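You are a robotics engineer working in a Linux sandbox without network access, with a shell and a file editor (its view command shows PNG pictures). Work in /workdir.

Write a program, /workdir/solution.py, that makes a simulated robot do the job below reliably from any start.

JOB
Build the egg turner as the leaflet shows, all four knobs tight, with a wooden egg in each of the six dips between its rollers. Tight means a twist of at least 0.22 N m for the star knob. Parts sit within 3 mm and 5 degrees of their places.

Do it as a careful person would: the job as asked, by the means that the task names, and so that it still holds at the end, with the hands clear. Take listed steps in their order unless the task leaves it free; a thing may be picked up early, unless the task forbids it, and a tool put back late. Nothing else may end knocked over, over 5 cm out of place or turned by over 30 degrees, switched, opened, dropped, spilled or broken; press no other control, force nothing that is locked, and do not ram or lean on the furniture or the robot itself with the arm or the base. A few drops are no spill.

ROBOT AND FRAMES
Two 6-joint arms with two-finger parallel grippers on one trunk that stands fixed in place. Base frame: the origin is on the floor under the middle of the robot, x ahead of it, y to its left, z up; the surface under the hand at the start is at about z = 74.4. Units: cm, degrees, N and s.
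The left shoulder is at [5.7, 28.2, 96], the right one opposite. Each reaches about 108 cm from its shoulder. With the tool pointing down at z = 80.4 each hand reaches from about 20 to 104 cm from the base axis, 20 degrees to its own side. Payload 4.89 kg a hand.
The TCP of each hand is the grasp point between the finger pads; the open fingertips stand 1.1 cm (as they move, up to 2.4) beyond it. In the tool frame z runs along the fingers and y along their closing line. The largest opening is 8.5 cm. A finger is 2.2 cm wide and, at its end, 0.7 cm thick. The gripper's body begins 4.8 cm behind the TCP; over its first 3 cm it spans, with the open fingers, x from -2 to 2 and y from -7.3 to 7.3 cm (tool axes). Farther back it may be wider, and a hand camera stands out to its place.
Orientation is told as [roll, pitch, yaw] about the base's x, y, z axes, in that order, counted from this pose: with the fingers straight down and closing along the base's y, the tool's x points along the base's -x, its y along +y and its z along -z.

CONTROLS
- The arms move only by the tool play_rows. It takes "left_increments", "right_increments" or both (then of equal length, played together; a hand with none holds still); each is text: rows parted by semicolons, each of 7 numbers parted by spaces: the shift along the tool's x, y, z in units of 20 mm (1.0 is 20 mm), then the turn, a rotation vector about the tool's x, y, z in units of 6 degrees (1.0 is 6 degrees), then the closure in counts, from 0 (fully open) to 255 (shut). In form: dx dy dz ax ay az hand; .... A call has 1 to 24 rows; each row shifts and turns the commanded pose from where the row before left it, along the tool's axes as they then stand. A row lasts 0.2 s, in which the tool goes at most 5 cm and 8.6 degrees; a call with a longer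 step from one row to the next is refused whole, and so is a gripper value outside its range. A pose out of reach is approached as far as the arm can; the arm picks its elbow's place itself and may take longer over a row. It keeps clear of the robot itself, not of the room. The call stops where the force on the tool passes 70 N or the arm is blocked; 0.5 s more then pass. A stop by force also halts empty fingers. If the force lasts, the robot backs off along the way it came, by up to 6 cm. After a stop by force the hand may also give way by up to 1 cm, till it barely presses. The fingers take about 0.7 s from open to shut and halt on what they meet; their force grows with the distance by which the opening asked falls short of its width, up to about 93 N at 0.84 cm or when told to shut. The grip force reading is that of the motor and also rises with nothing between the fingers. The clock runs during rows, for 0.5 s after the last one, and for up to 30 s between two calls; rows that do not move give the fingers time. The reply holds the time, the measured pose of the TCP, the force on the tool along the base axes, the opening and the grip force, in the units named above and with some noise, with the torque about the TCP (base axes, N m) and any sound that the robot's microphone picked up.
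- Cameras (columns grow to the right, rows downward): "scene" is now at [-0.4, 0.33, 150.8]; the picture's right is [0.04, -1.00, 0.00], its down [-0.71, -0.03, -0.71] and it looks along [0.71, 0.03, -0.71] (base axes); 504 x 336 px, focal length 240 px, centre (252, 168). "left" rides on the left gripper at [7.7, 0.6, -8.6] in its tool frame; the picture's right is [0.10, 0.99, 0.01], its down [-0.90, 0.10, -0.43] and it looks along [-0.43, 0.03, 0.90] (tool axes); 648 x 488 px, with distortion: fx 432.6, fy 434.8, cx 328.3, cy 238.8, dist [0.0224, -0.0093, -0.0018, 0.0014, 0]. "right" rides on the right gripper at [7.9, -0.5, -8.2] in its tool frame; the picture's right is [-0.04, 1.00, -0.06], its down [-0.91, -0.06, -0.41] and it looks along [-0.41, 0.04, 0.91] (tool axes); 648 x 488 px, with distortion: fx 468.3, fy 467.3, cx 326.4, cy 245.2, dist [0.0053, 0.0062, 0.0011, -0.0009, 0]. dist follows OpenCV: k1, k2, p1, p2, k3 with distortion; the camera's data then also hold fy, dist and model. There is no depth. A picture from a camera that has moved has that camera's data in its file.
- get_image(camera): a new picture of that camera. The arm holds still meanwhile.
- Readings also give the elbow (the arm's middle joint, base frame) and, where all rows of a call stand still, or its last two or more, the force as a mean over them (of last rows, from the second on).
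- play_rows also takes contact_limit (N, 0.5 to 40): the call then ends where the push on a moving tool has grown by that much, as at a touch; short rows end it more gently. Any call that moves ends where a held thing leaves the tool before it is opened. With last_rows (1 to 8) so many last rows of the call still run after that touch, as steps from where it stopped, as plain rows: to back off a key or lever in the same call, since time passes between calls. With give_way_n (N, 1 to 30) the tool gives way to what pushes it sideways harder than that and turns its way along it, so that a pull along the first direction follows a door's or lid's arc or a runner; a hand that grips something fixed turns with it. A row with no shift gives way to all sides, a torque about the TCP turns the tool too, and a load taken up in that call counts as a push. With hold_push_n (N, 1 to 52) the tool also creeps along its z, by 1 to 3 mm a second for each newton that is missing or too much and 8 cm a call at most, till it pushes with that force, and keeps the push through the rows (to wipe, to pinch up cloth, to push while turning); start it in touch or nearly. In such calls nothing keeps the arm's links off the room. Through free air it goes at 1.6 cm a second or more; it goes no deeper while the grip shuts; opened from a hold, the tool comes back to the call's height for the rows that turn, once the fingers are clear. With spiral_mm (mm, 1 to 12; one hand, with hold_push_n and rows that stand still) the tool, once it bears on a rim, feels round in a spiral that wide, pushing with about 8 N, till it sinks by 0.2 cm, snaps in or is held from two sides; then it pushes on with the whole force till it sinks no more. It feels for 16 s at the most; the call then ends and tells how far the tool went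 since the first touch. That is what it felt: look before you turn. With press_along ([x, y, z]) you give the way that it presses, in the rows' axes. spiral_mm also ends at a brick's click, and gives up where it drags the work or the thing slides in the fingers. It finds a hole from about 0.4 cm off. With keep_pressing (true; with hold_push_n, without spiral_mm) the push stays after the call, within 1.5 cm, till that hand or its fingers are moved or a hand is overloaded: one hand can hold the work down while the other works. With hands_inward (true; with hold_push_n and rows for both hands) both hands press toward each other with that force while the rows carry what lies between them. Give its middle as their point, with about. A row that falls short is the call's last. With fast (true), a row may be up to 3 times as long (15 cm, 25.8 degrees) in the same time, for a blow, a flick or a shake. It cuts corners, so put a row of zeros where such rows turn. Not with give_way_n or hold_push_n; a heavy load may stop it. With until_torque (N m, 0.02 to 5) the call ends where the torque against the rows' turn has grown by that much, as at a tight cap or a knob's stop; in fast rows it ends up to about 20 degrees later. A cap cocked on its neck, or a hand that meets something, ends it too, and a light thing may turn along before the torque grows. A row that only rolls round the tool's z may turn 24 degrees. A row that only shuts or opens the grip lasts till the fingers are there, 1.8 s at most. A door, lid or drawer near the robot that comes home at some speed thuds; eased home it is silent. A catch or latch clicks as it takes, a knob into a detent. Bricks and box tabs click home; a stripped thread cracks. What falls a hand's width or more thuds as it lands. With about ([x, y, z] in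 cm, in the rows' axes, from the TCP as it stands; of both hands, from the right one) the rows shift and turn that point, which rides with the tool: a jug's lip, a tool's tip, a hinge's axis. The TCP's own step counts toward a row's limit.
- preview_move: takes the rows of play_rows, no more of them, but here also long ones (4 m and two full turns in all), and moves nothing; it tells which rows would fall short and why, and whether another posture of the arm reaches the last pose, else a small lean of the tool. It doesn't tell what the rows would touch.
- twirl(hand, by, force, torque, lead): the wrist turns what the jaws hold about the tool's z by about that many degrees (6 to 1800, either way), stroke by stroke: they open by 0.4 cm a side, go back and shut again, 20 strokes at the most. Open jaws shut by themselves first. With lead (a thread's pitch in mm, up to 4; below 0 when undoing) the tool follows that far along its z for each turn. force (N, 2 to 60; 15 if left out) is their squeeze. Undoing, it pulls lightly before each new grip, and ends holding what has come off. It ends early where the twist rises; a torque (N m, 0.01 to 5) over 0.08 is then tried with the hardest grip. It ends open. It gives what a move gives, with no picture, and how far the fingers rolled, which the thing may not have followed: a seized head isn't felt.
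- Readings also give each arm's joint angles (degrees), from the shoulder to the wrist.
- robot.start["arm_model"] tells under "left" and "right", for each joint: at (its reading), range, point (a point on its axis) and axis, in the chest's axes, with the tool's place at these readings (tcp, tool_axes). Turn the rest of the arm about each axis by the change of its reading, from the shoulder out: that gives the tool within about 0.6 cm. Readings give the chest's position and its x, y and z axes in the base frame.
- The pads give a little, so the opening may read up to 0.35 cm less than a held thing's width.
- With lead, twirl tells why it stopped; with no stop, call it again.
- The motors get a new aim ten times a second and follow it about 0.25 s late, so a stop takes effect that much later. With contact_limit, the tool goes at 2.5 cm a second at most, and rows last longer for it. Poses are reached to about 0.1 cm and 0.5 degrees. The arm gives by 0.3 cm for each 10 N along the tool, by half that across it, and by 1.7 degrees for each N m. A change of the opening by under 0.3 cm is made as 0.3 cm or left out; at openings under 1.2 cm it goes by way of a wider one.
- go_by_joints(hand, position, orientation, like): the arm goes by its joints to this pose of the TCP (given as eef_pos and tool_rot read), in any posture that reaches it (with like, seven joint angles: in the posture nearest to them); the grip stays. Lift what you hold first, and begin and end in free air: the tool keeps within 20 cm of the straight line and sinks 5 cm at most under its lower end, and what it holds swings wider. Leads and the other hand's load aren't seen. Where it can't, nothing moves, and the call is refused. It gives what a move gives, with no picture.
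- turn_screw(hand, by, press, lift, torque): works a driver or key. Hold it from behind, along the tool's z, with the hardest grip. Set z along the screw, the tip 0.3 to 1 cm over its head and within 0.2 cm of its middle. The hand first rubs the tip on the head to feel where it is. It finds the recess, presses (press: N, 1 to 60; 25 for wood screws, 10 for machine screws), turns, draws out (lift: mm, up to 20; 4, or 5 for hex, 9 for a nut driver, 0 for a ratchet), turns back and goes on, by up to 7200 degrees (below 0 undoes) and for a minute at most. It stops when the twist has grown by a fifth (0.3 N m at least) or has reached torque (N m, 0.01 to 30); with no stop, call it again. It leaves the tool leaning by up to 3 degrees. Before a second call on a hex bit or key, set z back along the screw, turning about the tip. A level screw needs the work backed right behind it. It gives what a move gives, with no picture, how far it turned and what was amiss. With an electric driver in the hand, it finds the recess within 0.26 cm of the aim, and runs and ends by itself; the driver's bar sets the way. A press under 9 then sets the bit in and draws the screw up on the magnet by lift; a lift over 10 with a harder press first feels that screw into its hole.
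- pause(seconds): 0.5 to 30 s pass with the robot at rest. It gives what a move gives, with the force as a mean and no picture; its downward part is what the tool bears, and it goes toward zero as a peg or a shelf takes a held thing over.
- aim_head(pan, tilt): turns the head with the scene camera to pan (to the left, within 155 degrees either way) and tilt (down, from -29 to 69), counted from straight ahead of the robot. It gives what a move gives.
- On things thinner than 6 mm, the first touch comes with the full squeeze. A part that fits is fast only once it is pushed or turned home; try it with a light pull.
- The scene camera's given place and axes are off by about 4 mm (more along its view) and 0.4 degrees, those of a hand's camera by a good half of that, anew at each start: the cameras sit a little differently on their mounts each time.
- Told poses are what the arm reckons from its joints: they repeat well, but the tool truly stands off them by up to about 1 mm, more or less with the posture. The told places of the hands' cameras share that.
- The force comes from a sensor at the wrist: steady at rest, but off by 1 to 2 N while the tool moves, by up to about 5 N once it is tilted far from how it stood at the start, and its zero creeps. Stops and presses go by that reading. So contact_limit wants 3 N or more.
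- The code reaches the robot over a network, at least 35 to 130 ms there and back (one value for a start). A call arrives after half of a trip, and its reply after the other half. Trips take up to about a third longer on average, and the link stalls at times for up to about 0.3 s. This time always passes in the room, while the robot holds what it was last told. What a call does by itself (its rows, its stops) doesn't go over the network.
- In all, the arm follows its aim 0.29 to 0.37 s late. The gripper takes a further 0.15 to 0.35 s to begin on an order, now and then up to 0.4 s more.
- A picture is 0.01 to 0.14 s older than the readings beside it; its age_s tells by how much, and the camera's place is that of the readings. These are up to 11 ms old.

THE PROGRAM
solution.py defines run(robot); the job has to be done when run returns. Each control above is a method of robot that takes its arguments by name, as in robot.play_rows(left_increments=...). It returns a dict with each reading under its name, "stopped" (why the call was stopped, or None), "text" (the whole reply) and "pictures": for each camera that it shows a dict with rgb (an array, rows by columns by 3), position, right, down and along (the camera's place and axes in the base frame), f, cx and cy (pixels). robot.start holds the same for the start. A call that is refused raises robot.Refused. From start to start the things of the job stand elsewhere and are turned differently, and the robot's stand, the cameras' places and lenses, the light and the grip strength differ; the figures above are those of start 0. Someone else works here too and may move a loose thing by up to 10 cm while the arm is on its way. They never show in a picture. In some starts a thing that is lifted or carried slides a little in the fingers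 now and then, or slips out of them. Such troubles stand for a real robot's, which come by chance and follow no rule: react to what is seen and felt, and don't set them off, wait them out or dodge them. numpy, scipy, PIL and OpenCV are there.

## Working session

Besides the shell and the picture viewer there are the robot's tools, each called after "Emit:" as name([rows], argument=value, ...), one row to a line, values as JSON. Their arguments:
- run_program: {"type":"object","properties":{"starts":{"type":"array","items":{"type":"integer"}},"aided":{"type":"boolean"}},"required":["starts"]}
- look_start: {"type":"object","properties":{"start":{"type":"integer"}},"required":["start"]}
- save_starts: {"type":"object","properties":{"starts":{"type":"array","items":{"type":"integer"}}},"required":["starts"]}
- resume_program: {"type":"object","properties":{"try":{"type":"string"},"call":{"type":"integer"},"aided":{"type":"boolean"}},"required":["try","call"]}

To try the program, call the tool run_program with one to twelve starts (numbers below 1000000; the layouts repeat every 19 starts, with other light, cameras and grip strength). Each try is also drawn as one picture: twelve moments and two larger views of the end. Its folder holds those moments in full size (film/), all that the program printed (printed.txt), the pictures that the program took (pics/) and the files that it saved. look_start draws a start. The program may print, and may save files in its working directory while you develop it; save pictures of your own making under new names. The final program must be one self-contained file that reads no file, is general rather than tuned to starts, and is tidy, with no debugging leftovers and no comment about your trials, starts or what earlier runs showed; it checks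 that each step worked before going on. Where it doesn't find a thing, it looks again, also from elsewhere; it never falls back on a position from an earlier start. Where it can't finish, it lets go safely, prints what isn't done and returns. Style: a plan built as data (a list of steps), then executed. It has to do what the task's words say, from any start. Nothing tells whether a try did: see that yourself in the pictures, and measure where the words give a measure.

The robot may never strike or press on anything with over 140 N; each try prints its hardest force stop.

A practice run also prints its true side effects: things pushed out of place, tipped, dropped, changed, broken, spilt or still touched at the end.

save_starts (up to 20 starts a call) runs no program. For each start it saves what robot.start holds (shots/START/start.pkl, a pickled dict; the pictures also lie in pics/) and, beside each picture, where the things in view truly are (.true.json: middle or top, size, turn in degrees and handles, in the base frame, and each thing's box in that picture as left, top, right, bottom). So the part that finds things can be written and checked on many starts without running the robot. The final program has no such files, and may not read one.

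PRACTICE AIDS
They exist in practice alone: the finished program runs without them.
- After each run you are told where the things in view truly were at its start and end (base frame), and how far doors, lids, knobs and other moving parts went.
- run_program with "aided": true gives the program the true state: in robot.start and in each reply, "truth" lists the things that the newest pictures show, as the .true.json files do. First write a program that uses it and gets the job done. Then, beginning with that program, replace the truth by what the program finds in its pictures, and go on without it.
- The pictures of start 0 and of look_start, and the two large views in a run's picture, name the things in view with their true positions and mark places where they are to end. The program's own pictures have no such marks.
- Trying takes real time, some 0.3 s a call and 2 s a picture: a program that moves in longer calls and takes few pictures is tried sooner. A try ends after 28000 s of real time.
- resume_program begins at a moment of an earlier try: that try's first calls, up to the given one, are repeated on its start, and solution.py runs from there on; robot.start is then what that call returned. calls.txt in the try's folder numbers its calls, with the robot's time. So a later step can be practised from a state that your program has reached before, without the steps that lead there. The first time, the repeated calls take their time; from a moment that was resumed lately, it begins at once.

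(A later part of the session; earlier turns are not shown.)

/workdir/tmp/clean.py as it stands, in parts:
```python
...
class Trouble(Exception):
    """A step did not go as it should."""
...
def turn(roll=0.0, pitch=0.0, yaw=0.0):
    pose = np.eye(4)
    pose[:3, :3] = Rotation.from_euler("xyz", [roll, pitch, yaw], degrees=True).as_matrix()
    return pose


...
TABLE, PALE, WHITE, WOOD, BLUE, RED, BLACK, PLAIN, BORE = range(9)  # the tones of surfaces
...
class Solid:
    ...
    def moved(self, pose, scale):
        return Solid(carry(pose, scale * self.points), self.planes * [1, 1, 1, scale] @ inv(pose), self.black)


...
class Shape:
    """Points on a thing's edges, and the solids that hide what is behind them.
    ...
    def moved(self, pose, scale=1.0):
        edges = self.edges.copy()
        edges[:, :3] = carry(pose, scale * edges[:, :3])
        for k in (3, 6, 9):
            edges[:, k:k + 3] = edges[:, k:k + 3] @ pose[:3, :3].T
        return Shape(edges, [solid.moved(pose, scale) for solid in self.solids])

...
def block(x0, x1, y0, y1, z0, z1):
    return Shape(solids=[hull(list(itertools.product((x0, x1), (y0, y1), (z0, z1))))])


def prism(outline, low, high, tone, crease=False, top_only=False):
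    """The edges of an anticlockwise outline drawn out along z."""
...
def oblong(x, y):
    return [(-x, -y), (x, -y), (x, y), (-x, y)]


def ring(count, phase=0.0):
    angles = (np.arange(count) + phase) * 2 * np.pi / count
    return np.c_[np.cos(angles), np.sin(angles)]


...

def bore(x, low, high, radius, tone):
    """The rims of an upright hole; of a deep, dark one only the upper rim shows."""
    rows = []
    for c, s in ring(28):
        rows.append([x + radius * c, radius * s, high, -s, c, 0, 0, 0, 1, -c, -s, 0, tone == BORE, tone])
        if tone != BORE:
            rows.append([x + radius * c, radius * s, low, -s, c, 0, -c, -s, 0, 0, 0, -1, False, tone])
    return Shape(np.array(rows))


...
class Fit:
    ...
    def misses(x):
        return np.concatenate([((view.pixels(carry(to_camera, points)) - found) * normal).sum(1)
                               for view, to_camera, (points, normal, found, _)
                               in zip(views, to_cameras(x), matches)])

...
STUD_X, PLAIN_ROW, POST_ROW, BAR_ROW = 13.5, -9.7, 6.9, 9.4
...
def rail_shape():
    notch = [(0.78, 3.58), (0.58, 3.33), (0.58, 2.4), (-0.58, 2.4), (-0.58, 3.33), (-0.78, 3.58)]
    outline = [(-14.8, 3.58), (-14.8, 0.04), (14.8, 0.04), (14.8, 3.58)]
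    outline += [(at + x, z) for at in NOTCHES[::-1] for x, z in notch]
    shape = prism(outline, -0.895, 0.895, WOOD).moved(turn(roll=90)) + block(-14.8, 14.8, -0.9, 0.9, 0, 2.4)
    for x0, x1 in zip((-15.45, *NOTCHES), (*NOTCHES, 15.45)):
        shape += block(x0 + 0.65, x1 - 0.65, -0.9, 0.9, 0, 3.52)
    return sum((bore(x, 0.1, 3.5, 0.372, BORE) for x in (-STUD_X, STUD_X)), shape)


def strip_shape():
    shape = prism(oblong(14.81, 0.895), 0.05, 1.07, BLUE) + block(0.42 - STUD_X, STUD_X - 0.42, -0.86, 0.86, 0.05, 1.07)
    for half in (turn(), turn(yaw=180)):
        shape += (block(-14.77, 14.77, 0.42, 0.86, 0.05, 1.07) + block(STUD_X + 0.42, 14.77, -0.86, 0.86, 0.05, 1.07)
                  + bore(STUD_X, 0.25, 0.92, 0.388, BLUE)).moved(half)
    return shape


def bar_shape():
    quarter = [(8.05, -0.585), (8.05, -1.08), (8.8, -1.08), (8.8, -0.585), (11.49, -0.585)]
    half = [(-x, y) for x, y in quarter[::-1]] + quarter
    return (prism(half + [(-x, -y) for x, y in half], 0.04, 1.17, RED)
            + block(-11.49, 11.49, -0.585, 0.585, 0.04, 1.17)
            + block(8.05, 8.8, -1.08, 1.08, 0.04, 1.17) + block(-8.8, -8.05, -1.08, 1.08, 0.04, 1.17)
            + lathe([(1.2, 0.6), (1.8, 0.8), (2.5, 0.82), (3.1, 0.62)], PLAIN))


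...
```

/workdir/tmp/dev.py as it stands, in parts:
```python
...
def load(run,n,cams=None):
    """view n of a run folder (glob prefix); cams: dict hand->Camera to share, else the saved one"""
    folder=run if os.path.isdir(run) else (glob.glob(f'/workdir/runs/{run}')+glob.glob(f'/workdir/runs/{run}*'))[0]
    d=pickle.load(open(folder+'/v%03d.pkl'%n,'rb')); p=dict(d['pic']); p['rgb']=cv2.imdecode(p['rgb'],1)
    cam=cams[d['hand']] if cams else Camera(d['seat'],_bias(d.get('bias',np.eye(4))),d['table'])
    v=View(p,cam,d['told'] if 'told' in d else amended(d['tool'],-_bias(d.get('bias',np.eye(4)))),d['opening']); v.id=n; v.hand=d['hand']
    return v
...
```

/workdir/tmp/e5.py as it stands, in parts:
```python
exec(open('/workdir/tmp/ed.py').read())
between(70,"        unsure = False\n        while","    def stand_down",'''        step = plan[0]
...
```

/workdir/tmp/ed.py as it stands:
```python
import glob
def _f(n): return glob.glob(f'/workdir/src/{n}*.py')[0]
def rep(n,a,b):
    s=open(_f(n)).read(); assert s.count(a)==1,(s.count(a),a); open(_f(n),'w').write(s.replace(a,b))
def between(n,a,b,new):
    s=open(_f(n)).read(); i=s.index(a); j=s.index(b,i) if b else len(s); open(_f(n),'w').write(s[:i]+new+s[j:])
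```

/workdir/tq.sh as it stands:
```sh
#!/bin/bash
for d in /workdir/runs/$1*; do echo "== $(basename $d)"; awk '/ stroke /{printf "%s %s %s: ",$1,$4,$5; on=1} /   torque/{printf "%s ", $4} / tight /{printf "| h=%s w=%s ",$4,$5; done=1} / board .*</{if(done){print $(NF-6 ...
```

```bash
cd /workdir && sed -n 290,530p src/70_job.py; cat tmp/hook.py
```

```text
        aside = 3 * unit(over(0)[:3, 0] * [1, 1, 0])
        self.travel(arm, shift(*aside * (aside[0] < 1.5)) @ over(17 - goal[2, 3]))
        own, across = self.inspect(hold)
        bench.track_board([own], [own, across])
        slants = [slant for slant in range(-step.slant, step.slant + 1)
                  if apart(arm.within_reach(over(0) @ turn(pitch=slant)), over(0)) < 0.15]
        if not slants:
            self.misses.append(hold.origin @ hold.tool)
            raise Trouble(f"the {hold.kind.name} cannot be seated as it is held")
        slant = turn(pitch=min(slants, key=abs))
        hover = step.hover * bench.scale + hold.kind.size * abs(slant[0, 2])
        arm.go(over(14 - goal[2, 3]) @ slant, over(hover) @ slant, step=1.5)
        self.check_hold(hold, arm.look(), Kind.held)
        hold.tool = hold.tool @ slant
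        arm.go(over(hover))

    def lower(self, hold, goal):
        """Lower the held part by feel; tells whether it got home."""
        arm, home, drop = hold.arm, goal @ hold.tool, hold.grip.drop
        for force in (5, 10):
            touched = arm.feel(raised(home, drop or -0.4), force, step=0.2)
            note("lowered", touched, arm.pose[2, 3] - home[2, 3])
            if arm.pose[2, 3] < home[2, 3] + drop + 0.45:
                return True
        return False

    def start_thread(self, hold, goal):
        """Set the held knob on its stud and turn it a little; tells whether it then resists a light pull."""
        arm, home = hold.arm, goal @ hold.tool
        tare = arm.weigh()
        arm.feel(raised(home, 0.4), 4, step=0.1)
        note("felt", (arm.aim - home)[2, 3])
        arm.play([raised(goal, -0.12) @ turn(yaw=-SWING * k) @ inv(goal) @ arm.aim for k in range(9)])
        note("touch", (arm.pose - home)[2, 3])
        return arm.is_held_fast(tare, 1.8, [0.1, 0.2, 0.3], give=0.055)

    def draw_board(self, arm):
        """Draw the board toward the robot by the rail in the hand, as far as the table is bare."""
        bench, way, self.drawn = self.bench, 0.5, True
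        ahead = np.array([(-0.5, y * bench.scale, 0) for y in np.linspace(-16, 16, 65)])
        while way < LONGEST_DRAW and on_map(bench.bare, carry(bench.front @ shift(-way), ahead)).min() > 0.1:
            way += 0.1
        start = arm.pose
        arm.feel(shift(*(-way * bench.front[:3, 0])) @ arm.aim, 20, step=0.4)
        bench.board = shift(*place_of(arm.pose - start)[:2]) @ bench.board
        note("draw", way, apart(start, arm.pose))

    # the tasks

    def mount(self, step, seat):
        """Bring a loose part to its seat; one that has fallen goes first."""
        bench, kind = self.bench, self.bench.kit[step.kind]
        things = [thing for thing in bench.loose if thing.kind is kind]
        choices = (choose_transfer(bench, self.arms, step, seat, some, self.misses)
                   for some in ([thing for thing in things if thing.fallen], things) if some)
        transfer = next(filter(None, choices), None)
        if not transfer:
            raise Trouble(f"no {kind.name} was found that can be taken")
        hold, arm = transfer.leaving.hold, transfer.leaving.hold.arm
        goal = inv(bench.board) @ transfer.leaving.thing.pose
        note("hold", kind.name, seat, arm.name, hold.tool @ DOWN, transfer.cost, transfer.meeting)
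        self.take(step, transfer.taking)
        if transfer.meeting is not None:
            self.hand_over(step, transfer)
        if transfer.staged:
            self.set_down(arm, transfer.leaving.thing.pose)
            bench.loose.append(transfer.leaving.thing)
            return
        for x, y in 0.13 * np.array(NEAR_MISSES):
            self.line_up(step, hold, goal @ shift(x, y))
            height, tare = arm.aim[2, 3], arm.weigh()
            if step.lower(self, hold, bench.board @ goal @ shift(x, y)):
                break
            if arm.is_held_fast(tare, HEAVIEST, [0.6]) or arm.feel(at_height(arm.aim, height), 8, step=0.2):
                break  # it sticks on its studs; the review tells whether it then slides home
        else:
            raise Trouble(f"the {kind.name} does not go into its seat")
        if not self.drawn:
            self.draw_board(arm)
        left = inv(bench.board) @ arm.pose @ inv(hold.tool) if step.finish else goal
        bench.seated[seat] = Thing(kind, levelled(left))
        self.let_go(arm, transfer.leaving.opening)
        self.review(step, arm)

    def nudge(self, step, seat):
        """Slide a seated part lengthwise to its place."""
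        bench = self.bench
        self.nudges[seat] += 1
        visit = choose_visit(bench, self.arms, step.grips, seat)
        arm, move = visit.hold.arm, -bench.offset(seat)[0] * bench.place(seat)[:3, 0]
        note("nudge", step.kind, seat, bench.offset(seat), arm.name, visit.cost)
        self.grasp(visit.hold, self.come_to(visit)[0] @ inv(visit.hold.tool), step.squeeze)
        arm.feel(shift(*move) @ arm.aim, 15, step=0.1)
        bench.seated[seat].pose = shift(*(move @ bench.board[:3, :3])) @ bench.seated[seat].pose
        self.let_go(arm, visit.opening)
        self.review(step, arm)

    def come_to(self, visit):
        """Come over a seated part, with a last look at the board. Gives the visit's poses, moved with the board."""
        arm, before = visit.hold.arm, self.bench.board
        self.travel(arm, raised(visit.tools[0], 11))
        own = arm.look()
        self.bench.track_board([own], [own, self.look_across(arm)])
        tools = [self.bench.board @ inv(before) @ tool for tool in visit.tools]
        arm.asked = visit.opening
        arm.go(raised(tools[0], 11), raised(tools[0], 3), step=1.5)
        return tools

    def idle_torques(self, hold, knob, angles):
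        """What the free hand reads at these angles of a stroke, as the sensor's zero turns with the tool."""
        torques = []
        for angle in angles[::-8]:
            hold.arm.go(knob @ turn(yaw=-angle) @ hold.tool)
            torques.insert(0, hold.arm.steady_torque(place_of(knob)))
        return np.interp(angles, angles[::8], torques)

    def turn_knob(self, arm, axis, stroke, zeros, twists):
        """Turn the gripped knob through a stroke; tells whether it got tight.

        Once it resists, it is turned bit by bit, and the twist after each bit is added to twists.
        """
        at = 0
        while at < len(stroke) - 1:
            if twists and max(twists[-4:]) >= SNUG:
                at += 1
                arm.play([stroke[at]])
                twists.append(arm.steady_torque(axis) - zeros[at])
                note("   torque", twists[-1])
            elif arm.play(stroke[:at:-2][::-1], until_torque=SNUG):
                twists.append(SNUG)
                note("   torque", "stop")
                at += 1 + np.argmin([angle_between(pose, arm.aim) for pose in stroke[at + 1:]])
            else:
                break
            if sum(twists[-6:]) / 6 > TIGHT:
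                return True
            if sum(torque > SNUG for torque in twists) > 30:
                raise Trouble("the knob does not get tight")
        return False

    def tighten(self, step, seat):
        """Run a knob down and tighten it by the torque at the wrist, while the other hand holds the board down."""
        bench = self.bench
        arm = max(self.arms, key=lambda arm: arm.side * (bench.place(seat) - bench.board)[1, 3])
        visit = choose_visit(bench, [arm], step.grips, seat, (180, 120, 60))
        hold, helper, height = visit.hold, self.other(arm), bench.offset(seat)[2]
        note("stroke", arm.name, len(visit.tools), hold.tool @ DOWN, visit.cost, height)
        self.touch_board(helper, 10, 14.5)
        helper.press(15)
        visit.opening = hold.width + 1.2
        knob = self.come_to(visit)[0] @ inv(hold.tool)
        angles = np.arange(2 * len(visit.tools) - 1) * SWING / 2
        axis, zeros = place_of(knob), self.idle_torques(hold, raised(knob, 3), angles)
        creep, twists = [0.0], []
        self.grasp(hold, knob, step.squeeze)
        for sunk in np.arange(0, LONGEST_THREAD, THREAD_LEAD * angles[-1] / 360):
            stroke = [raised(knob, -min(sunk, height)) @ turn(yaw=-angle) @ hold.tool for angle in angles]
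            bench.seated[seat].pose = inv(bench.board) @ stroke[0] @ inv(hold.tool)
            if self.turn_knob(arm, axis, stroke, zeros + np.mean(creep[-8:]), twists):
                break
            arm.grip(visit.opening)
            arm.play(stroke[::-4], fast=True)
            arm.recount()
            creep.append(arm.torque(axis) - zeros[0])
            if arm.grip(hold.width - step.squeeze, stroke[0]) < hold.width - 0.4:
                raise Trouble("the knob is off its stud")
        else:
            raise Trouble("the knob does not get tight")
        note("tight", height - sunk, arm.opening, np.mean(creep[-8:]), zeros[::8])
        self.finished.add(seat)
        self.let_go(arm, visit.opening)
        self.free_hand(helper)
        self.review(step, arm)

    def straighten(self, step, seat):
        """Look at an egg from close by; if it has come to rest askew, turn it with the fingertips."""
        bench = self.bench
        bench.seated[seat].pose = levelled(bench.seated[seat].pose)
        visit = choose_visit(bench, self.arms, step.grips, seat)
        hold, arm = visit.hold, visit.hold.arm
        bench.check_seat(hold.kind, seat, self.look_from(arm, [raised(visit.tools[0], 6)]))
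        if seat not in bench.seated:
            raise Trouble("an egg is not in its dip")
        egg = levelled(bench.board @ bench.seated[seat].pose)
        skew = wrap(yaw_of(egg) - yaw_of(bench.place(seat)), 180)
        note("skew", seat[:2], arm.name, skew, hold.tool @ DOWN, visit.cost)
        if abs(skew) < ASKEW or self.nudges[seat] >= MOST_TWISTS:
            self.finished.add(seat)
            return
        self.nudges[seat] += 1
        arm.asked = visit.opening
        arm.go(raised(egg @ hold.tool, 3), step=0.8)
        self.grasp(hold, egg, step.squeeze)
        arm.feel(egg @ hold.tool @ turn(yaw=skew), 15, step=0.1)
        self.let_go(arm, visit.opening)

    def tasks(self, plan):
        """What is still to be done, in order."""
        bench = self.bench
        for step in plan:
            for seat in sorted(step.seats, key=lambda seat: bench.place(seat)[:2, 3] @ step.order):
                if seat not in bench.seated:
                    yield Job.mount, step, seat
                elif abs(bench.offset(seat)[0]) > step.leeway and self.nudges[seat] < MOST_NUDGES:
                    yield Job.nudge, step, seat
                elif step.finish and seat not in self.finished:
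                    yield step.finish, step, seat

    def carry_out(self, plan):
        """Work through the plan. After a setback, look at everything anew and go on from there."""
        step = plan[0]
        for _ in range(MOST_ROUNDS):
            try:
                if self.bench.bare is None:
                    self.survey()
                elif self.setbacks:
                    self.take_stock(step)
                tasks = list(self.tasks(plan))
                if not tasks:
                    return
                task, step, seat = tasks[0]
                task(self, step, seat)
                self.setbacks = 0
            except Trouble as trouble:
                print(f"Setback: {trouble}.")
                self.setbacks += 1
                if self.setbacks > PATIENCE:
                    return

    def stand_down(self):
        """Let go safely and take the hands clear."""
        for action, arm in itertools.product((self.free_hand, self.park), self.arms):
            try:
                action(arm)
            except Trouble as trouble:
                print(f"Setback: {trouble}.")

# ---- development only
import pickle as _pk, time as _tm, traceback as _tb, base64 as _b64, zlib as _zl
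_loud=False; _truth=[]; _n=[0]; _calls=[0]; _job=[None]; Thing.score=0
def _fmt(a):
    if isinstance(a,np.ndarray) and a.shape==(4,4): return '<%.2f %.2f %.2f | %.2f %.2f %.2f>'%(*place_of(a),*Rotation.from_matrix(a[:3,:3]).as_euler('xyz',degrees=True))
    if isinstance(a,(float,np.floating)): return '%.2f'%a
    if isinstance(a,(list,tuple,np.ndarray)): return '['+' '.join(map(_fmt,a))+']'
    return str(a)
def note(*a): print('c%d v%d'%(_calls[0],_n[0]-1),*map(_fmt,a))
def _state(job):
    b=job.bench
    def hold(h): return h and dict(kind=h.kind.name,grip=h.grip.__dict__,tool=h.tool,width=h.width,origin=h.origin)
    return dict(scale=b.scale,board=b.board,loose=[(t.kind.name,t.pose,t.fallen) for t in b.loose],seated={k:(t.kind.name,t.pose) for k,t in b.seated.items()},
        first=b.first,arms={a.name:(a.camera.seat,a.camera.table,a.aim,a.asked,hold(a.hold),a.pose) for a in job.arms},calls=_calls[0],n=_n[0],finished=job.finished,drawn=job.drawn,bias={a.name:a.camera.bias for a in job.arms})
def _bias(b): return b if b.shape==(6,) else np.r_[b[:3,3],0,0,0]
def _restore(job,s):
    b=job.bench; b.resize(s['scale']); b.board=s['board']; b.loose=[Thing(b.kit[k],*p) for k,*p in s['loose']]
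    b.seated={q:Thing(b.kit[k],p) for q,(k,p) in s['seated'].items()}; b.first=s.get('first',s['board']); job.finished=s.get('finished',set()); job.drawn=s.get('drawn',bool(s['seated']))
    for k in ('bare','inland'):
        if s.get(k) is not None: setattr(b,k,s[k].astype(np.float32)/20)
    A=s['arms'] if isinstance(s['arms'],dict) else dict(zip(('left','right'),[(*x,None,None) for x in s['arms']]))
    for a in job.arms:
        a.camera.seat,a.camera.table,a.aim,a.asked,h,_=A[a.name]
        a.camera.bias=_bias(s.get('bias',{}).get(a.name,np.eye(4)))
        if h: a.hold=Hold(a,b.kit[h['kind']],Grip(**h['grip']),h['tool'],h['width'],h['origin'])
    _calls[0],_n[0]=s['calls'],s['n']
def _look(self):
    self.link.call('pause',seconds=.5); r=self.link.robot.get_image(camera=self.name); pic=r["pictures"][self.name]; _calls[0]+=1
    _truth[:]=r.get('truth') or []
    v=View(pic,self.camera,self.told,self.opening); v.id=_n[0]; _n[0]+=1
    d=dict(pic); d['rgb']=cv2.imencode('.png',d['rgb'])[1]
    _pk.dump(dict(pic=d,hand=self.name,told=self.told,tool=self.pose,opening=self.opening,seat=self.camera.seat,bias=self.camera.bias,table=self.camera.table,state=_state(_job[0]),truth=list(_truth)),open('v%03d.pkl'%v.id,'wb'))
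    return v
Arm.look=_look
_call=Link.call
class Cap(BaseException): pass
_cap=[2500]
def _counted(self,control,**k):
    if _calls[0]>_cap[0]: raise Cap()
    _calls[0]+=1; r=_call(self,control,**k)
    extra=[l for l in r['text'].split('\n') if 'sound' in l.lower() or 'heard' in l.lower()]
    if (r['stopped'] and (_loud or 'contact_limit' not in k and 'until_torque' not in k)) or extra: note('REPLY',control,r['stopped'],extra)
    hands=[h for h in ('left','right') if h+'_increments' in k or k.get('hand')==h] or _last[:]
    _last[:]=hands
    with open('log.txt','a') as f:
        for h in hands:
            print('c%d'%_calls[0],'%.1f'%r['clock'],control[:5],h[0],k.get(h+'_increments','').count(';')+1,*['%s=%s'%(a[:5],_fmt(b)) for a,b in k.items() if 'increm' not in a and a!='seconds'],
                  _fmt(r[h+'_eef_pos']),_fmt(r[h+'_tool_rot']),'F',_fmt(r.get(h+'_mean force',r[h+'_ft_force'])),'T',_fmt(r[h+'_ft_torque']),'w',r[h+'_grip_width'],r[h+'_grasp_force'],*['other '+_fmt(a.reading('ft_force')) for a in _job[0].arms if a.pressing and a.name!=h],(r['stopped'] or '')[11:110],file=f)
    return r
_last=['right']
Link.call=_counted
_init=Job.__init__
def _init2(self,robot): _init(self,robot); _job[0]=self
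Job.__init__=_init2
_go=Arm.go
def _go2(self,*w,**k):
    _go(self,*w,**k); t=self.within_reach(w[-1])
    if self.asked==0: return
    if np.linalg.norm(place_of(t-self.pose))>.4 or angle_between(t,self.pose)>1.3: note('OFF COURSE',self.name,inv(t)@self.pose,self.posture(t))
Arm.go=_go2
def checkpoint(text=''):
    s=_state(_job[0]); b=_job[0].bench
    for k in ('bare','inland'):
        if getattr(b,k) is not None: s[k]=np.clip(getattr(b,k)*20,0,255).astype('u1')
    _pk.dump(s,open('ck%d.pkl'%_calls[0],'wb')); note('== CHECKPOINT',text,'clock',_job[0].arms[0].link.reply['clock'],_tm.strftime('%H:%M'))
def _wrap(name):
    f=getattr(Job,name)
    def g(self,*a):
        checkpoint(name+' '+(a[0].kind if a else '')); return f(self,*a)
    setattr(Job,name,g)
    for s in PLAN:
        if s.finish is f: s.finish=g
for _k in ('mount','nudge','tighten','straighten','take_stock','stand_down'): _wrap(_k)
def guarded(f):
    def run(robot):
        try: f(robot)
        except Cap: print('CRASH: call cap')
        except Exception: print('CRASH',_tb.format_exc()[-1200:])
        print(' '*3000)
    return run
```

```bash
cd /workdir && cp -r src tmp/src_v9 && cat > tmp/p1.py <<'EOF'
exec(open('/workdir/tmp/ed.py').read())
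between('10','def bore(',None,'''def rim(x, z, radius, tone, upper=True):
    """The upper or the lower rim of an upright hole."""
    rows = []
    for c, s in ring(28):
        faces = (0, 0, 1, -c, -s, 0) if upper else (-c, -s, 0, 0, 0, -1)
        rows.append([x + radius * c, radius * s, z, -s, c, 0, *faces, upper, tone])
    return Shape(np.array(rows))
''')
rep('40',"return sum((bore(x, 0.1, 3.5, 0.372, BORE) for x in (-STUD_X, STUD_X)), shape)","return sum((rim(x, 3.5, 0.372, BORE) for x in (-STUD_X, STUD_X)), shape)")
between('40','def strip_shape','def bar_shape','''def strip_shape():
    half = (block(-14.77, 14.77, 0.42, 0.86, 0.05, 1.0) + block(STUD_X + 0.42, 14.77, -0.86, 0.86, 0.05, 1.0)
            + rim(STUD_X, 1.1, 0.478, PLAIN) + rim(STUD_X, 0.98, 0.383, PLAIN)
            + rim(STUD_X, 0.085, 0.383, PLAIN, upper=False))
    return (prism(oblong(14.81, 0.897), 0.05, 1.07, BLUE) + block(0.42 - STUD_X, STUD_X - 0.42, -0.86, 0.86, 0.05, 1.0)
            + half + half.moved(turn(yaw=180)))


''')
rep('70','''        else:
            raise Trouble(f"the {kind.name} does not go into its seat")''','''        else:
            self.misses.append(transfer.taking.tools[0])
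            raise Trouble(f"the {kind.name} does not go into its seat")''')
EOF
python3 tmp/p1.py && ./fin.py tmp/clean.py && cat tmp/k1.py | head -40; ./tq.sh 042 | head -70
```

```text
unused self in grasp
unused self in let_go
unused self in check_hold
unused self in lower
unused self in start_thread
unused self in idle_torques
unused self in turn_knob
1916 lines
import glob,re,sys,numpy as np
from scipy.spatial.transform import Rotation as R
def parse(r):
    D={}
    for l in open(r+'/log.txt'):
        m=re.match(r'c(\d+) \S+ (\w+) (\w) (\d+) (.*?)\[(.*?)\] \[(.*?)\] F \[(.*?)\] T \[(.*?)\] w (\S+)',l)
        if m: D[int(m[1]),m[3]]=dict(k=m[2],n=int(m[4]),opt=m[5],p=np.array(m[6].split(),float),r=np.array(m[7].split(),float),F=np.array(m[8].split(),float),T=np.array(m[9].split(),float),w=float(m[10]))
    return D
def knobs(r):
    for l in open(r+'/printed.txt'):
        m=re.match(r'c(\d+) v\d+ stroke (\w)\w+ (\d+) <(\S+) (\S+) \S+ \| \S+ (\S+) (\S+)>',l)
        if m: c0,h,n,off,lean=int(m[1]),m[2],int(m[3]),np.hypot(float(m[4]),float(m[5])),float(m[6])
        m=re.match(r'c(\d+) v\d+ tight',l)
        if m: yield c0,int(m[1]),h,n,off,lean
def tz(d,off):
    ax=R.from_euler('xyz',d['r'],degrees=True).apply([0,0,1])[:2]; r=off*ax/(np.linalg.norm(ax)+1e-9)
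    return d['T'][2]+(r[0]*d['F'][1]-r[1]*d['F'][0])/100
if __name__=='__main__':
  for r in sorted(glob.glob('runs/%s_*'%sys.argv[1])):
    D=parse(r); out=[]
    for c0,c1,h,n,off,lean in knobs(r):
        fast=[c for c in range(c0,c1) if (c,h) in D and 'fast' in D[c,h]['opt']]
        a=np.mean([tz(D[c,h],off) for c in fast]); b=np.mean([tz(D[c-1,h],off) for c in fast])
        P=[tz(D[c,h],off) for c in range(c0,c1+1) if (c,h) in D and D[c,h]['k']=='pause']
        z=tz(D[c1+1,h],off)
        out.append('%s%3d/%2d d%+.2f %.2f %.2f'%(h,(n-1)*7.5,abs(lean),b-a,np.mean(P[-9:])-z,np.mean(P[-3:])-z)+('*' if np.mean(P[-9:])-z<.27 else ' '))
    print(r[-3:],' | '.join(out))
== 042_start172
c336 left 25: stop .07 .13 .11 .13 .17 .26 .24 .35 .39 .50 | h=.02 w=2.47 <-.10 -.06 .18>
c502 left 25: stop .04 .15 .02 .16 .17 .26 .30 .31 .34 .42 | h=-.03 w=2.47 <-.04 -.01 .04>
c667 right 25: stop .02 .09 .08 .20 .29 .33 .15 .33 .25 .30 .49 | h=.06 w=2.47 <-.02 -.03 -.25>
c835 right 25: stop .01 .03 .12 .11 stop .26 .16 .28 .29 .37 .45 | h=-.00 w=2.47 <.01 -.06 -.09>
== 042_start173
== 042_start174
c526 left 25: stop .06 .07 .05 .16 .15 .10 .22 .21 .17 .57 .32 .21 .51 | h=.04 w=2.85 <.13 -.06 -.06>
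c736 left 25: stop .01 .03 .10 .39 .24 .16 .09 .26 .29 .12 .37 .44 .21 .56 | h=.05 w=2.89 <.03 -.08 -.06>
c932 right 9: stop -.02 -.01 .01 -.01 stop .00 .02 .02 -.01 stop .02 .05 .02 .02 stop .04 .06 .15 .44 .23 .28 .15 .60 | h=.12 w=3.12 <-.00 .01 -.05>
c1262 right 25: stop .06 .08 -.05 .15 .12 .09 .17 .18 .31 .22 .30 .52 .23 | h=.14 w=2.85 <-.05 .03 -.16>
== 042_start175
c350 left 25: stop .02 .19 .13 .06 .10 -.02 .22 .07 .08 .33 .41 .53 .48 | h=.18 w=2.72 <.06 .02 .15>
c591 left 25: stop .09 -.05 .11 -.00 stop .15 .02 .40 .38 .43 .46 | h=.05 w=2.72 <-.06 -.00 .12>
c765 right 9: stop .04 -.11 -.02 .18 .07 .23 .37 .36 .26 .16 .16 .38 .46 | h=.12 w=2.72 <.01 .02 -.44>
c1038 right 25: stop .05 -.11 -.07 .05 stop .18 .23 .20 .31 .20 .43 .43 | h=.09 w=2.72 <.03 .01 -.29>
== 042_start176
c349 left 25: stop .03 .04 .12 .10 stop .29 .23 .20 .38 .44 .39 | h=.11 w=2.65 <-.02 .04 .11>
c524 left 25: stop -.02 .10 .14 .14 .20 .33 .20 .40 .34 .38 | h=.07 w=2.65 <-.04 .04 .05>
c696 right 9: stop .06 .02 .11 .23 .10 .22 .21 .35 .35 .43 .38 | h=.06 w=2.65 <.03 .00 -.32>
c962 right 25: stop .05 .05 .09 .15 .24 .21 .23 .30 .38 .38 .39 | h=.06 w=2.65 <.07 .04 -.30>
== 042_start178
c372 left 9: stop .14 .10 .16 -.04 .11 -.07 .09 stop .17 .56 .40 .43 | h=.06 w=2.52 <.02 -.12 .03>
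c606 left 25: stop .03 .06 .10 .07 stop .11 .03 .11 .12 stop .61 .47 .64 | h=-.08 w=2.52 <.05 -.09 .12>
c776 right 9: stop .03 -.01 .15 .11 .04 -.01 .25 .18 .20 .30 .48 .54 | h=.04 w=2.48 <-.02 .05 -.81>
c1013 right 25: stop .07 .10 .13 -.02 .08 .24 .14 .12 .12 .15 .23 .62 .44 .43 | h=-.05 w=2.52 <-.07 -.03 -.30>
== 042_start180
c400 left 25: stop .02 .02 .12 .02 .17 .11 .03 .26 .31 .24 .37 .35 .45 | h=.04 w=2.64 <-.01 .02 -.01>
c578 left 25: stop -.08 -.04 -.00 .21 .04 .16 .19 .34 .26 .20 .49 .43 | h=.02 w=2.64 <-.03 .05 .02>
c753 right 9: stop .12 -.01 .19 .00 .10 .25 .13 .37 .52 .21 .38 | h=.03 w=2.64 <.04 .14 -.19>
c1014 right 25: stop -.01 .07 .01 .02 stop .30 .14 .24 .43 .39 .44 | h=-.03 w=2.64 <.08 .11 -.01>
== 042_start181
c386 left 25: stop .11 -.06 -.09 .04 stop .25 .36 .37 .41 .40 | h=-.02 w=2.44 <-.07 .03 .18>
c546 left 25: stop .17 -.01 .05 .10 .03 stop .26 .25 .25 .41 .55 | h=-.04 w=2.44 <-.05 .02 -.10>
c712 right 9: stop -.01 .04 .03 .07 stop -.02 .01 .19 .17 .09 .15 .19 .11 .35 .30 .46 .44 | h=-.08 w=2.44 <.04 -.03 -.99>
c990 right 25: stop -.08 .02 -.17 .05 stop .25 -.06 .19 .17 .21 .26 .41 .52 | h=-.14 w=2.44 <.05 .11 -.18>
== 042_start182
c453 left 25: stop -.02 -.07 .13 .16 .15 .20 .17 .21 .36 .37 .34 .39 | h=.05 w=2.51 <-.09 .04 .08>
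c635 left 25: stop -.05 .00 .01 .13 .18 -.01 .15 .04 .10 .59 .41 .38 .38 | h=-.00 w=2.51 <-.04 .04 -.01>
c818 right 17: stop .06 .02 .05 .04 stop .24 .37 .22 .31 .39 .42 | h=-.03 w=2.51 <.14 -.02 -.26>
c1008 right 25: stop .15 -.07 -.02 .02 .19 .07 -.05 .15 .44 .15 .39 .49 .26 | h=-.02 w=2.51 <.08 -.02 -.25>
== 042_start184
c332 left 25: stop -.01 .11 .06 .14 .26 .15 .26 .27 .26 .32 .45 .54 | h=-.06 w=2.48 <-.04 .08 -.01>
c519 left 25: stop .03 .11 .12 .17 .13 .20 .24 .23 .34 .27 .36 .54 | h=.03 w=2.52 <-.04 .05 .09>
c706 right 17: stop -.00 .07 .06 .11 stop .17 .24 .23 .28 .27 .31 .45 | h=-.00 w=2.48 <.06 .02 -.31>
c903 right 25: stop .10 .03 .11 .20 .20 .15 .29 .27 .22 .42 .41 | h=-.02 w=2.52 <.12 -.00 -.27>
== 042_start185
c350 left 25: stop .06 -.04 .01 .13 .10 .10 .20 .20 .27 .21 .32 .42 .45 | h=.03 w=2.45 <.05 -.04 -.01>
c543 left 25: stop .01 .02 -.04 -.04 stop .35 .10 .10 .25 .45 .26 .25 .57 | h=-.08 w=2.45 <.08 .00 .07>
c785 right 9: stop -.02 .05 .00 .01 stop .01 -.09 .17 .16 .41 .30 .04 .47 -.08 .53 .28 .44 .26 | h=-.00 w=2.45 <.12 -.03 -.50>
c1092 right 25: stop -.04 .03 .03 .12 stop -.01 .28 .34 .33 .23 .07 .43 .42 | h=.05 w=2.45 <-.01 -.09 -.39>
== 042_start186
c332 left 9: stop .02 -.10 .02 -.04 stop .41 .40 .34 .48 .21 | h=-.06 w=2.52 <-.09 .10 -.13>
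c598 left 25: stop .14 .06 -.05 -.06 -.03 stop -.06 .09 -.21 .22 .44 .44 .50 .53 | h=.21 w=2.52 <-.01 -.00 .10>
c812 right 9: stop .10 .38 .23 .10 .12 .68 -.01 .71 | h=.07 w=2.52 <-.01 .03 -.40>
c1159 right 25: stop .08 .02 .03 .21 .31 .15 .19 .40 .06 .44 .61 | h=-.02 w=2.52 <.09 -.01 -.09>
```

```bash
cd /workdir && cat tmp/dev.py show.py; grep -E "skew|Setback|CHECKPOINT (mount egg|straight)" runs/042_start180/printed.txt | cut -c1-160; ls runs/042_start180 | grep -v "pkl$"
```

```text
import glob,pickle,json,numpy as np,cv2,sys,os,re
np.set_printoptions(precision=3,suppress=True,linewidth=170)
exec(''.join(open(f).read() for f in sorted(glob.glob('/workdir/src/*.py'))))
def pklview(run,name,cam,h):
    d=pickle.load(open(glob.glob(f'/workdir/runs/{run}*')[0]+f'/{name}.pkl','rb')); r=d['read']
    return View(d,cam,shift(*r[h+'_eef_pos'])@turn(*r[h+'_tool_rot'])@DOWN,r[h+'_grip_width'])
def draw(view,items,k=1,span=3):
    im=cv2.resize((255*(view.rgb/255)**0.8*(0.6+0.4*view.clear[...,None])).astype('u1')[:,:,::-1],None,fx=k,fy=k,interpolation=cv2.INTER_CUBIC)
    for sh,pose in items:
        T=inv(view.pose)@pose; P,n,f,w=match_edges(view,sh,T,span)
        if not len(P): continue
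        for a,b,c in zip(view.pixels(carry(T,P)),f,w):
            ok=c>.5 and np.linalg.norm(a-b)<span/2
            cv2.circle(im,tuple(((a+.5)*k*8-4).round().astype(int)),8,(0,255,0) if ok else (255,0,255),-1,cv2.LINE_AA,3)
    return im[::-1,::-1].copy()
def grid(L,c,out='a.png'):
    L=list(L)
    while len(L)%c: L.append(L[0]*0)
    cv2.imwrite('/workdir/tmp/'+out,np.vstack([np.hstack(L[i:i+c]) for i in range(0,len(L),c)]))
def dimfit(build,d0,pose,views,s,slack,spans=(6,4,3,2,2),quiet=False):
    """fit named dimensions together with the pose"""
    from scipy.optimize import least_squares
    names=list(d0); d=np.array([d0[k] for k in names],float); slack=np.array(slack,float)
    for span in spans:
        sh=build(**dict(zip(names,d))).moved(np.eye(4),s); E=sh.edges
        J=np.array([(build(**dict(zip(names,d+1e-6*e))).edges[:,:3]*s-E[:,:3])/1e-6 for e in np.eye(len(d))])
        M=[]
        for v in views:
            P,n,f,w=match_edges(v,sh,inv(v.pose)@pose,span)
            idx=np.array([np.abs(E[:,:3]-p).sum(1).argmin() for p in P],int); M.append((P,n,f,w,J[:,idx]))
        def res(x):
            T=pose@twist(x[:6]*(slack>0))
            return np.concatenate([w*((v.pixels(carry(inv(v.pose)@T,P+np.tensordot(x[6:],j,1)))-f)*n).sum(1) for v,(P,n,f,w,j) in zip(views,M)]+[x[:6]*.1,x[6:]*1])
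        r=least_squares(res,np.zeros(6+len(d)),loss='cauchy',f_scale=span/4)
        pose=pose@twist(r.x[:6]*(slack>0)); d=d+r.x[6:]
    if not quiet: print({k:round(float(v),3) for k,v in zip(names,d)},place_of(pose),round(yaw_of(pose),2),'med',np.median(np.abs(r.fun)).round(2))
    return build(**dict(zip(names,d))).moved(np.eye(4),s),pose

def load(run,n,cams=None):
    """view n of a run folder (glob prefix); cams: dict hand->Camera to share, else the saved one"""
    folder=run if os.path.isdir(run) else (glob.glob(f'/workdir/runs/{run}')+glob.glob(f'/workdir/runs/{run}*'))[0]
    d=pickle.load(open(folder+'/v%03d.pkl'%n,'rb')); p=dict(d['pic']); p['rgb']=cv2.imdecode(p['rgb'],1)
    cam=cams[d['hand']] if cams else Camera(d['seat'],_bias(d.get('bias',np.eye(4))),d['table'])
    v=View(p,cam,d['told'] if 'told' in d else amended(d['tool'],-_bias(d.get('bias',np.eye(4)))),d['opening']); v.id=n; v.hand=d['hand']
    return v
def truth(s):
    return json.load(open(f'/workdir/shots/{s}/pics/000_scene.true.json'))['things']
def plain(v,k=1):
    return cv2.resize(v.rgb.astype('u1')[::-1,::-1,::-1].copy(),None,fx=k,fy=k,interpolation=cv2.INTER_AREA)
def fake_arms(s=0):
    class R: pass
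    r=R(); r.start=pickle.load(open(f'/workdir/shots/{s}/start.pkl','rb')); link=Link(r)
    return Arm(link,'left'),Arm(link,'right')
_h=open('/workdir/tmp/hook.py').read(); exec(_h[:_h.index('def _look')])
def folder_of(run): return (glob.glob(f'/workdir/runs/{run}')+sorted(glob.glob(f'/workdir/runs/{run}*')))[0]
_kits={}
def state(run,n):
    s=pickle.load(open(folder_of(run)+('/v%03d.pkl'%n if not isinstance(n,str) else '/%s.pkl'%n),'rb')); s=s.get('state',s); b=Bench.__new__(Bench); b.scale=s['scale']
    if b.scale not in _kits: _kits[b.scale]=make_kit(b.scale)
    b.kit=_kits[b.scale]; b.board=s['board']; b.first=s.get('first',b.board); b.loose=[Thing(b.kit[k],*p) for k,*p in s['loose']]
    b.seated={q:Thing(b.kit[k],p) for q,(k,p) in s['seated'].items()}
    for k in ('bare','inland'): setattr(b,k,s[k].astype(np.float32)/20 if s.get(k) is not None else None)
    b.held=[(b.kit[a[4]['kind']].shape,a[5]@inv(a[4]['tool'])) for a in s['arms'].values() if a[4]] if isinstance(s['arms'],dict) else []
    return b
def overlay(run,n,k=1,m=None):
    v=load(run,n); b=state(run,n if m is None else m); items=[(t.kind.shape,t.pose) for t in b.loose]+b.held
    if b.board is not None: items.append((b.kit['board'].shape+b.seated_shape(),b.board))
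    im=draw(v,items,k); cv2.putText(im,str(n),(5,20),0,.7,(0,255,255),2); return im
#!/usr/bin/env python3
"""show.py run n,n,n [columns] [size] [p]"""
exec(open('/workdir/tmp/dev.py').read())
a=sys.argv; ns=list(map(int,a[2].split(','))); c=int(a[3]) if len(a)>3 else 3; k=float(a[4]) if len(a)>4 else .8
ims=[plain(load(a[1],n),k) if len(a)>5 else overlay(a[1],n,k) for n in ns]
grid(ims,min(c,len(ns)))
Setback: the rail slipped out of the fingers.
Setback: a part is not in its seat.
c1178 v127 == CHECKPOINT mount egg clock 2042.30 04:54
c1208 v133 == CHECKPOINT mount egg clock 2080.20 04:54
Setback: the egg slipped out of the fingers.
c1279 v152 == CHECKPOINT mount egg clock 2190.00 04:56
c1310 v158 == CHECKPOINT mount egg clock 2238.10 04:56
c1340 v164 == CHECKPOINT mount egg clock 2282.40 04:57
c1370 v170 == CHECKPOINT mount egg clock 2327.30 04:57
c1400 v176 == CHECKPOINT mount egg clock 2364.80 04:58
c1430 v182 == CHECKPOINT straighten egg clock 2408.70 04:58
c1433 v183 skew [-6.20 2.32] left -0.11 <-0.52 0.00 2.54 | 0.00 -6.00 0.00> 0.70
c1433 v183 == CHECKPOINT straighten egg clock 2412.80 04:58
c1436 v184 skew [-6.20 -4.68] left 0.69 <-0.52 0.00 2.54 | 0.00 -6.00 0.00> 0.59
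c1436 v184 == CHECKPOINT straighten egg clock 2415.50 04:58
c1439 v185 skew [0 2.32] left 0.08 <-0.52 0.00 2.54 | 0.00 -6.00 0.00> 0.76
c1439 v185 == CHECKPOINT straighten egg clock 2418.60 04:58
c1442 v186 skew [0 -4.68] left 1.05 <-0.52 0.00 2.54 | 0.00 -6.00 0.00> 0.80
c1442 v186 == CHECKPOINT straighten egg clock 2421.50 04:58
c1445 v187 skew [6.20 2.32] left -1.06 <-0.52 0.00 2.54 | 0.00 -6.00 0.00> 0.79
c1445 v187 == CHECKPOINT straighten egg clock 2424.40 04:58
c1448 v188 skew [6.20 -4.68] left -0.16 <-0.52 0.00 2.54 | 0.00 -6.00 0.00> 0.94
calls.txt
film
film.png
log.txt
pics
printed.txt
solution.py
```

```bash
cd /workdir && python3 tmp/k1.py 042; ./show.py 042_start180 182,185,186 3 .9 p; python3 - <<'EOF'
import pickle
for n in (158,164,170,176,182,185,188):
    d=pickle.load(open('/workdir/runs/042_start180/v%03d.pkl'%n,'rb'))
    print(n,[ {k:v for k,v in t.items() if k not in('box','size')} for t in d['truth'] if 'egg' in t.get('name','')and 'tray' not in t['name']][:6] if n in(185,) else [(t['name'],t.get('turn'),t.get('tilt')) for t in d['truth'] if 'egg' in t.get('name','')])
EOF
```

```text
172 l180/ 0 d+0.00 0.40 0.49  | l180/ 0 d+0.00 0.37 0.43  | r180/ 0 d+0.00 0.35 0.49  | r180/ 0 d+0.00 0.38 0.47 
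173 
174 l180/12 d+0.01 0.37 0.53  | l180/ 0 d+0.00 0.41 0.57  | r 60/30 d-0.08 0.39 0.65  | r180/ 6 d-0.06 0.35 0.22 
175 l180/ 0 d-0.00 0.48 0.48  | l180/ 0 d+0.01 0.44 0.48  | r 60/18 d+0.04 0.32 0.45  | r180/ 6 d+0.02 0.33 0.40 
176 l180/ 0 d+0.00 0.41 0.40  | l180/ 0 d+0.00 0.35 0.36  | r 60/ 6 d-0.01 0.40 0.39  | r180/ 0 d+0.01 0.37 0.37 
178 l 60/24 d-0.01 0.45 0.41  | l180/ 0 d+0.01 0.57 0.63  | r 60/18 d-0.00 0.40 0.51  | r180/ 6 d-0.03 0.53 0.46 
180 l180/ 0 d-0.00 0.40 0.46  | l180/ 0 d+0.00 0.38 0.44  | r 60/18 d-0.05 0.38 0.39  | r180/ 6 d+0.00 0.39 0.41 
181 l180/ 0 d-0.00 0.39 0.39  | l180/ 0 d+0.00 0.40 0.55  | r 60/12 d-0.02 0.41 0.44  | r180/ 6 d+0.01 0.40 0.52 
182 l180/ 6 d-0.01 0.34 0.37  | l180/ 0 d+0.00 0.40 0.39  | r120/ 6 d+0.01 0.37 0.41  | r180/ 0 d+0.00 0.39 0.27 
184 l180/ 0 d+0.00 0.41 0.51  | l180/ 0 d-0.00 0.37 0.52  | r120/12 d-0.02 0.37 0.47  | r180/ 6 d-0.02 0.36 0.42 
185 l180/ 6 d+0.01 0.40 0.45  | l180/ 0 d-0.00 0.37 0.58  | r 60/24 d+0.13 0.29 0.23  | r180/ 0 d-0.01 0.30 0.42 
186 l 60/12 d-0.01 0.35 0.22  | l180/ 0 d+0.00 0.48 0.51  | r 60/30 d-0.24 0.45 0.68  | r180/ 6 d-0.03 0.37 0.61 
158 [('white wooden egg', None, 1), ('white wooden egg', None, 4), ('white wooden egg', None, 4), ('white wooden egg', None, 5), ('white wooden egg', None, 89), ('white wooden egg', None, 4)]
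164 [('white wooden egg', None, 1), ('white wooden egg', None, 4), ('white wooden egg', None, 4), ('white wooden egg', None, 5), ('white wooden egg', None, 89), ('white wooden egg', None, 4)]
170 [('white wooden egg', None, 2), ('white wooden egg', None, 3), ('white wooden egg', None, 4), ('white wooden egg', None, 5), ('white wooden egg', None, 89), ('white wooden egg', None, 4)]
176 [('white wooden egg', None, 2), ('white wooden egg', None, 3), ('white wooden egg', None, 5), ('white wooden egg', None, 5), ('white wooden egg', None, 89), ('white wooden egg', None, 4)]
182 [('white wooden egg', None, 2), ('white wooden egg', None, 3), ('white wooden egg', None, 5), ('white wooden egg', None, 3), ('white wooden egg', None, 89), ('white wooden egg', None, 4)]
185 [{'name': 'white wooden egg', 'centre': [88.0, 19.2, 79.9], 'yaw': -88.0, 'tilt': 2, 'foot_top_z': [77.8, 81.9]}, {'name': 'white wooden egg', 'centre': [81.2, 19.0, 79.9], 'yaw': -87.0, 'tilt': 3, 'foot_top_z': [77.8, 82.0]}, {'name': 'white wooden egg', 'centre': [81.3, 12.8, 79.9], 'yaw': -86.0, 'tilt': 5, 'foot_top_z': [77.7, 82.1]}, {'name': 'white wooden egg', 'centre': [81.6, 6.6, 79.9], 'yaw': -88.0, 'tilt': 3, 'foot_top_z': [77.8, 82.0]}, {'name': 'white wooden egg', 'centre': [88.2, 13.0, 79.9], 'yaw': -112.0, 'tilt': 89, 'foot_top_z': [77.9, 81.9]}, {'name': 'white wooden egg', 'centre': [88.5, 6.8, 79.9], 'yaw': -89.0, 'tilt': 4, 'foot_top_z': [77.8, 82.0]}]
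188 [('white wooden egg', None, 2), ('white wooden egg', None, 3), ('white wooden egg', None, 5), ('white wooden egg', None, 3), ('white wooden egg', None, 89), ('white wooden egg', None, 4)]
```

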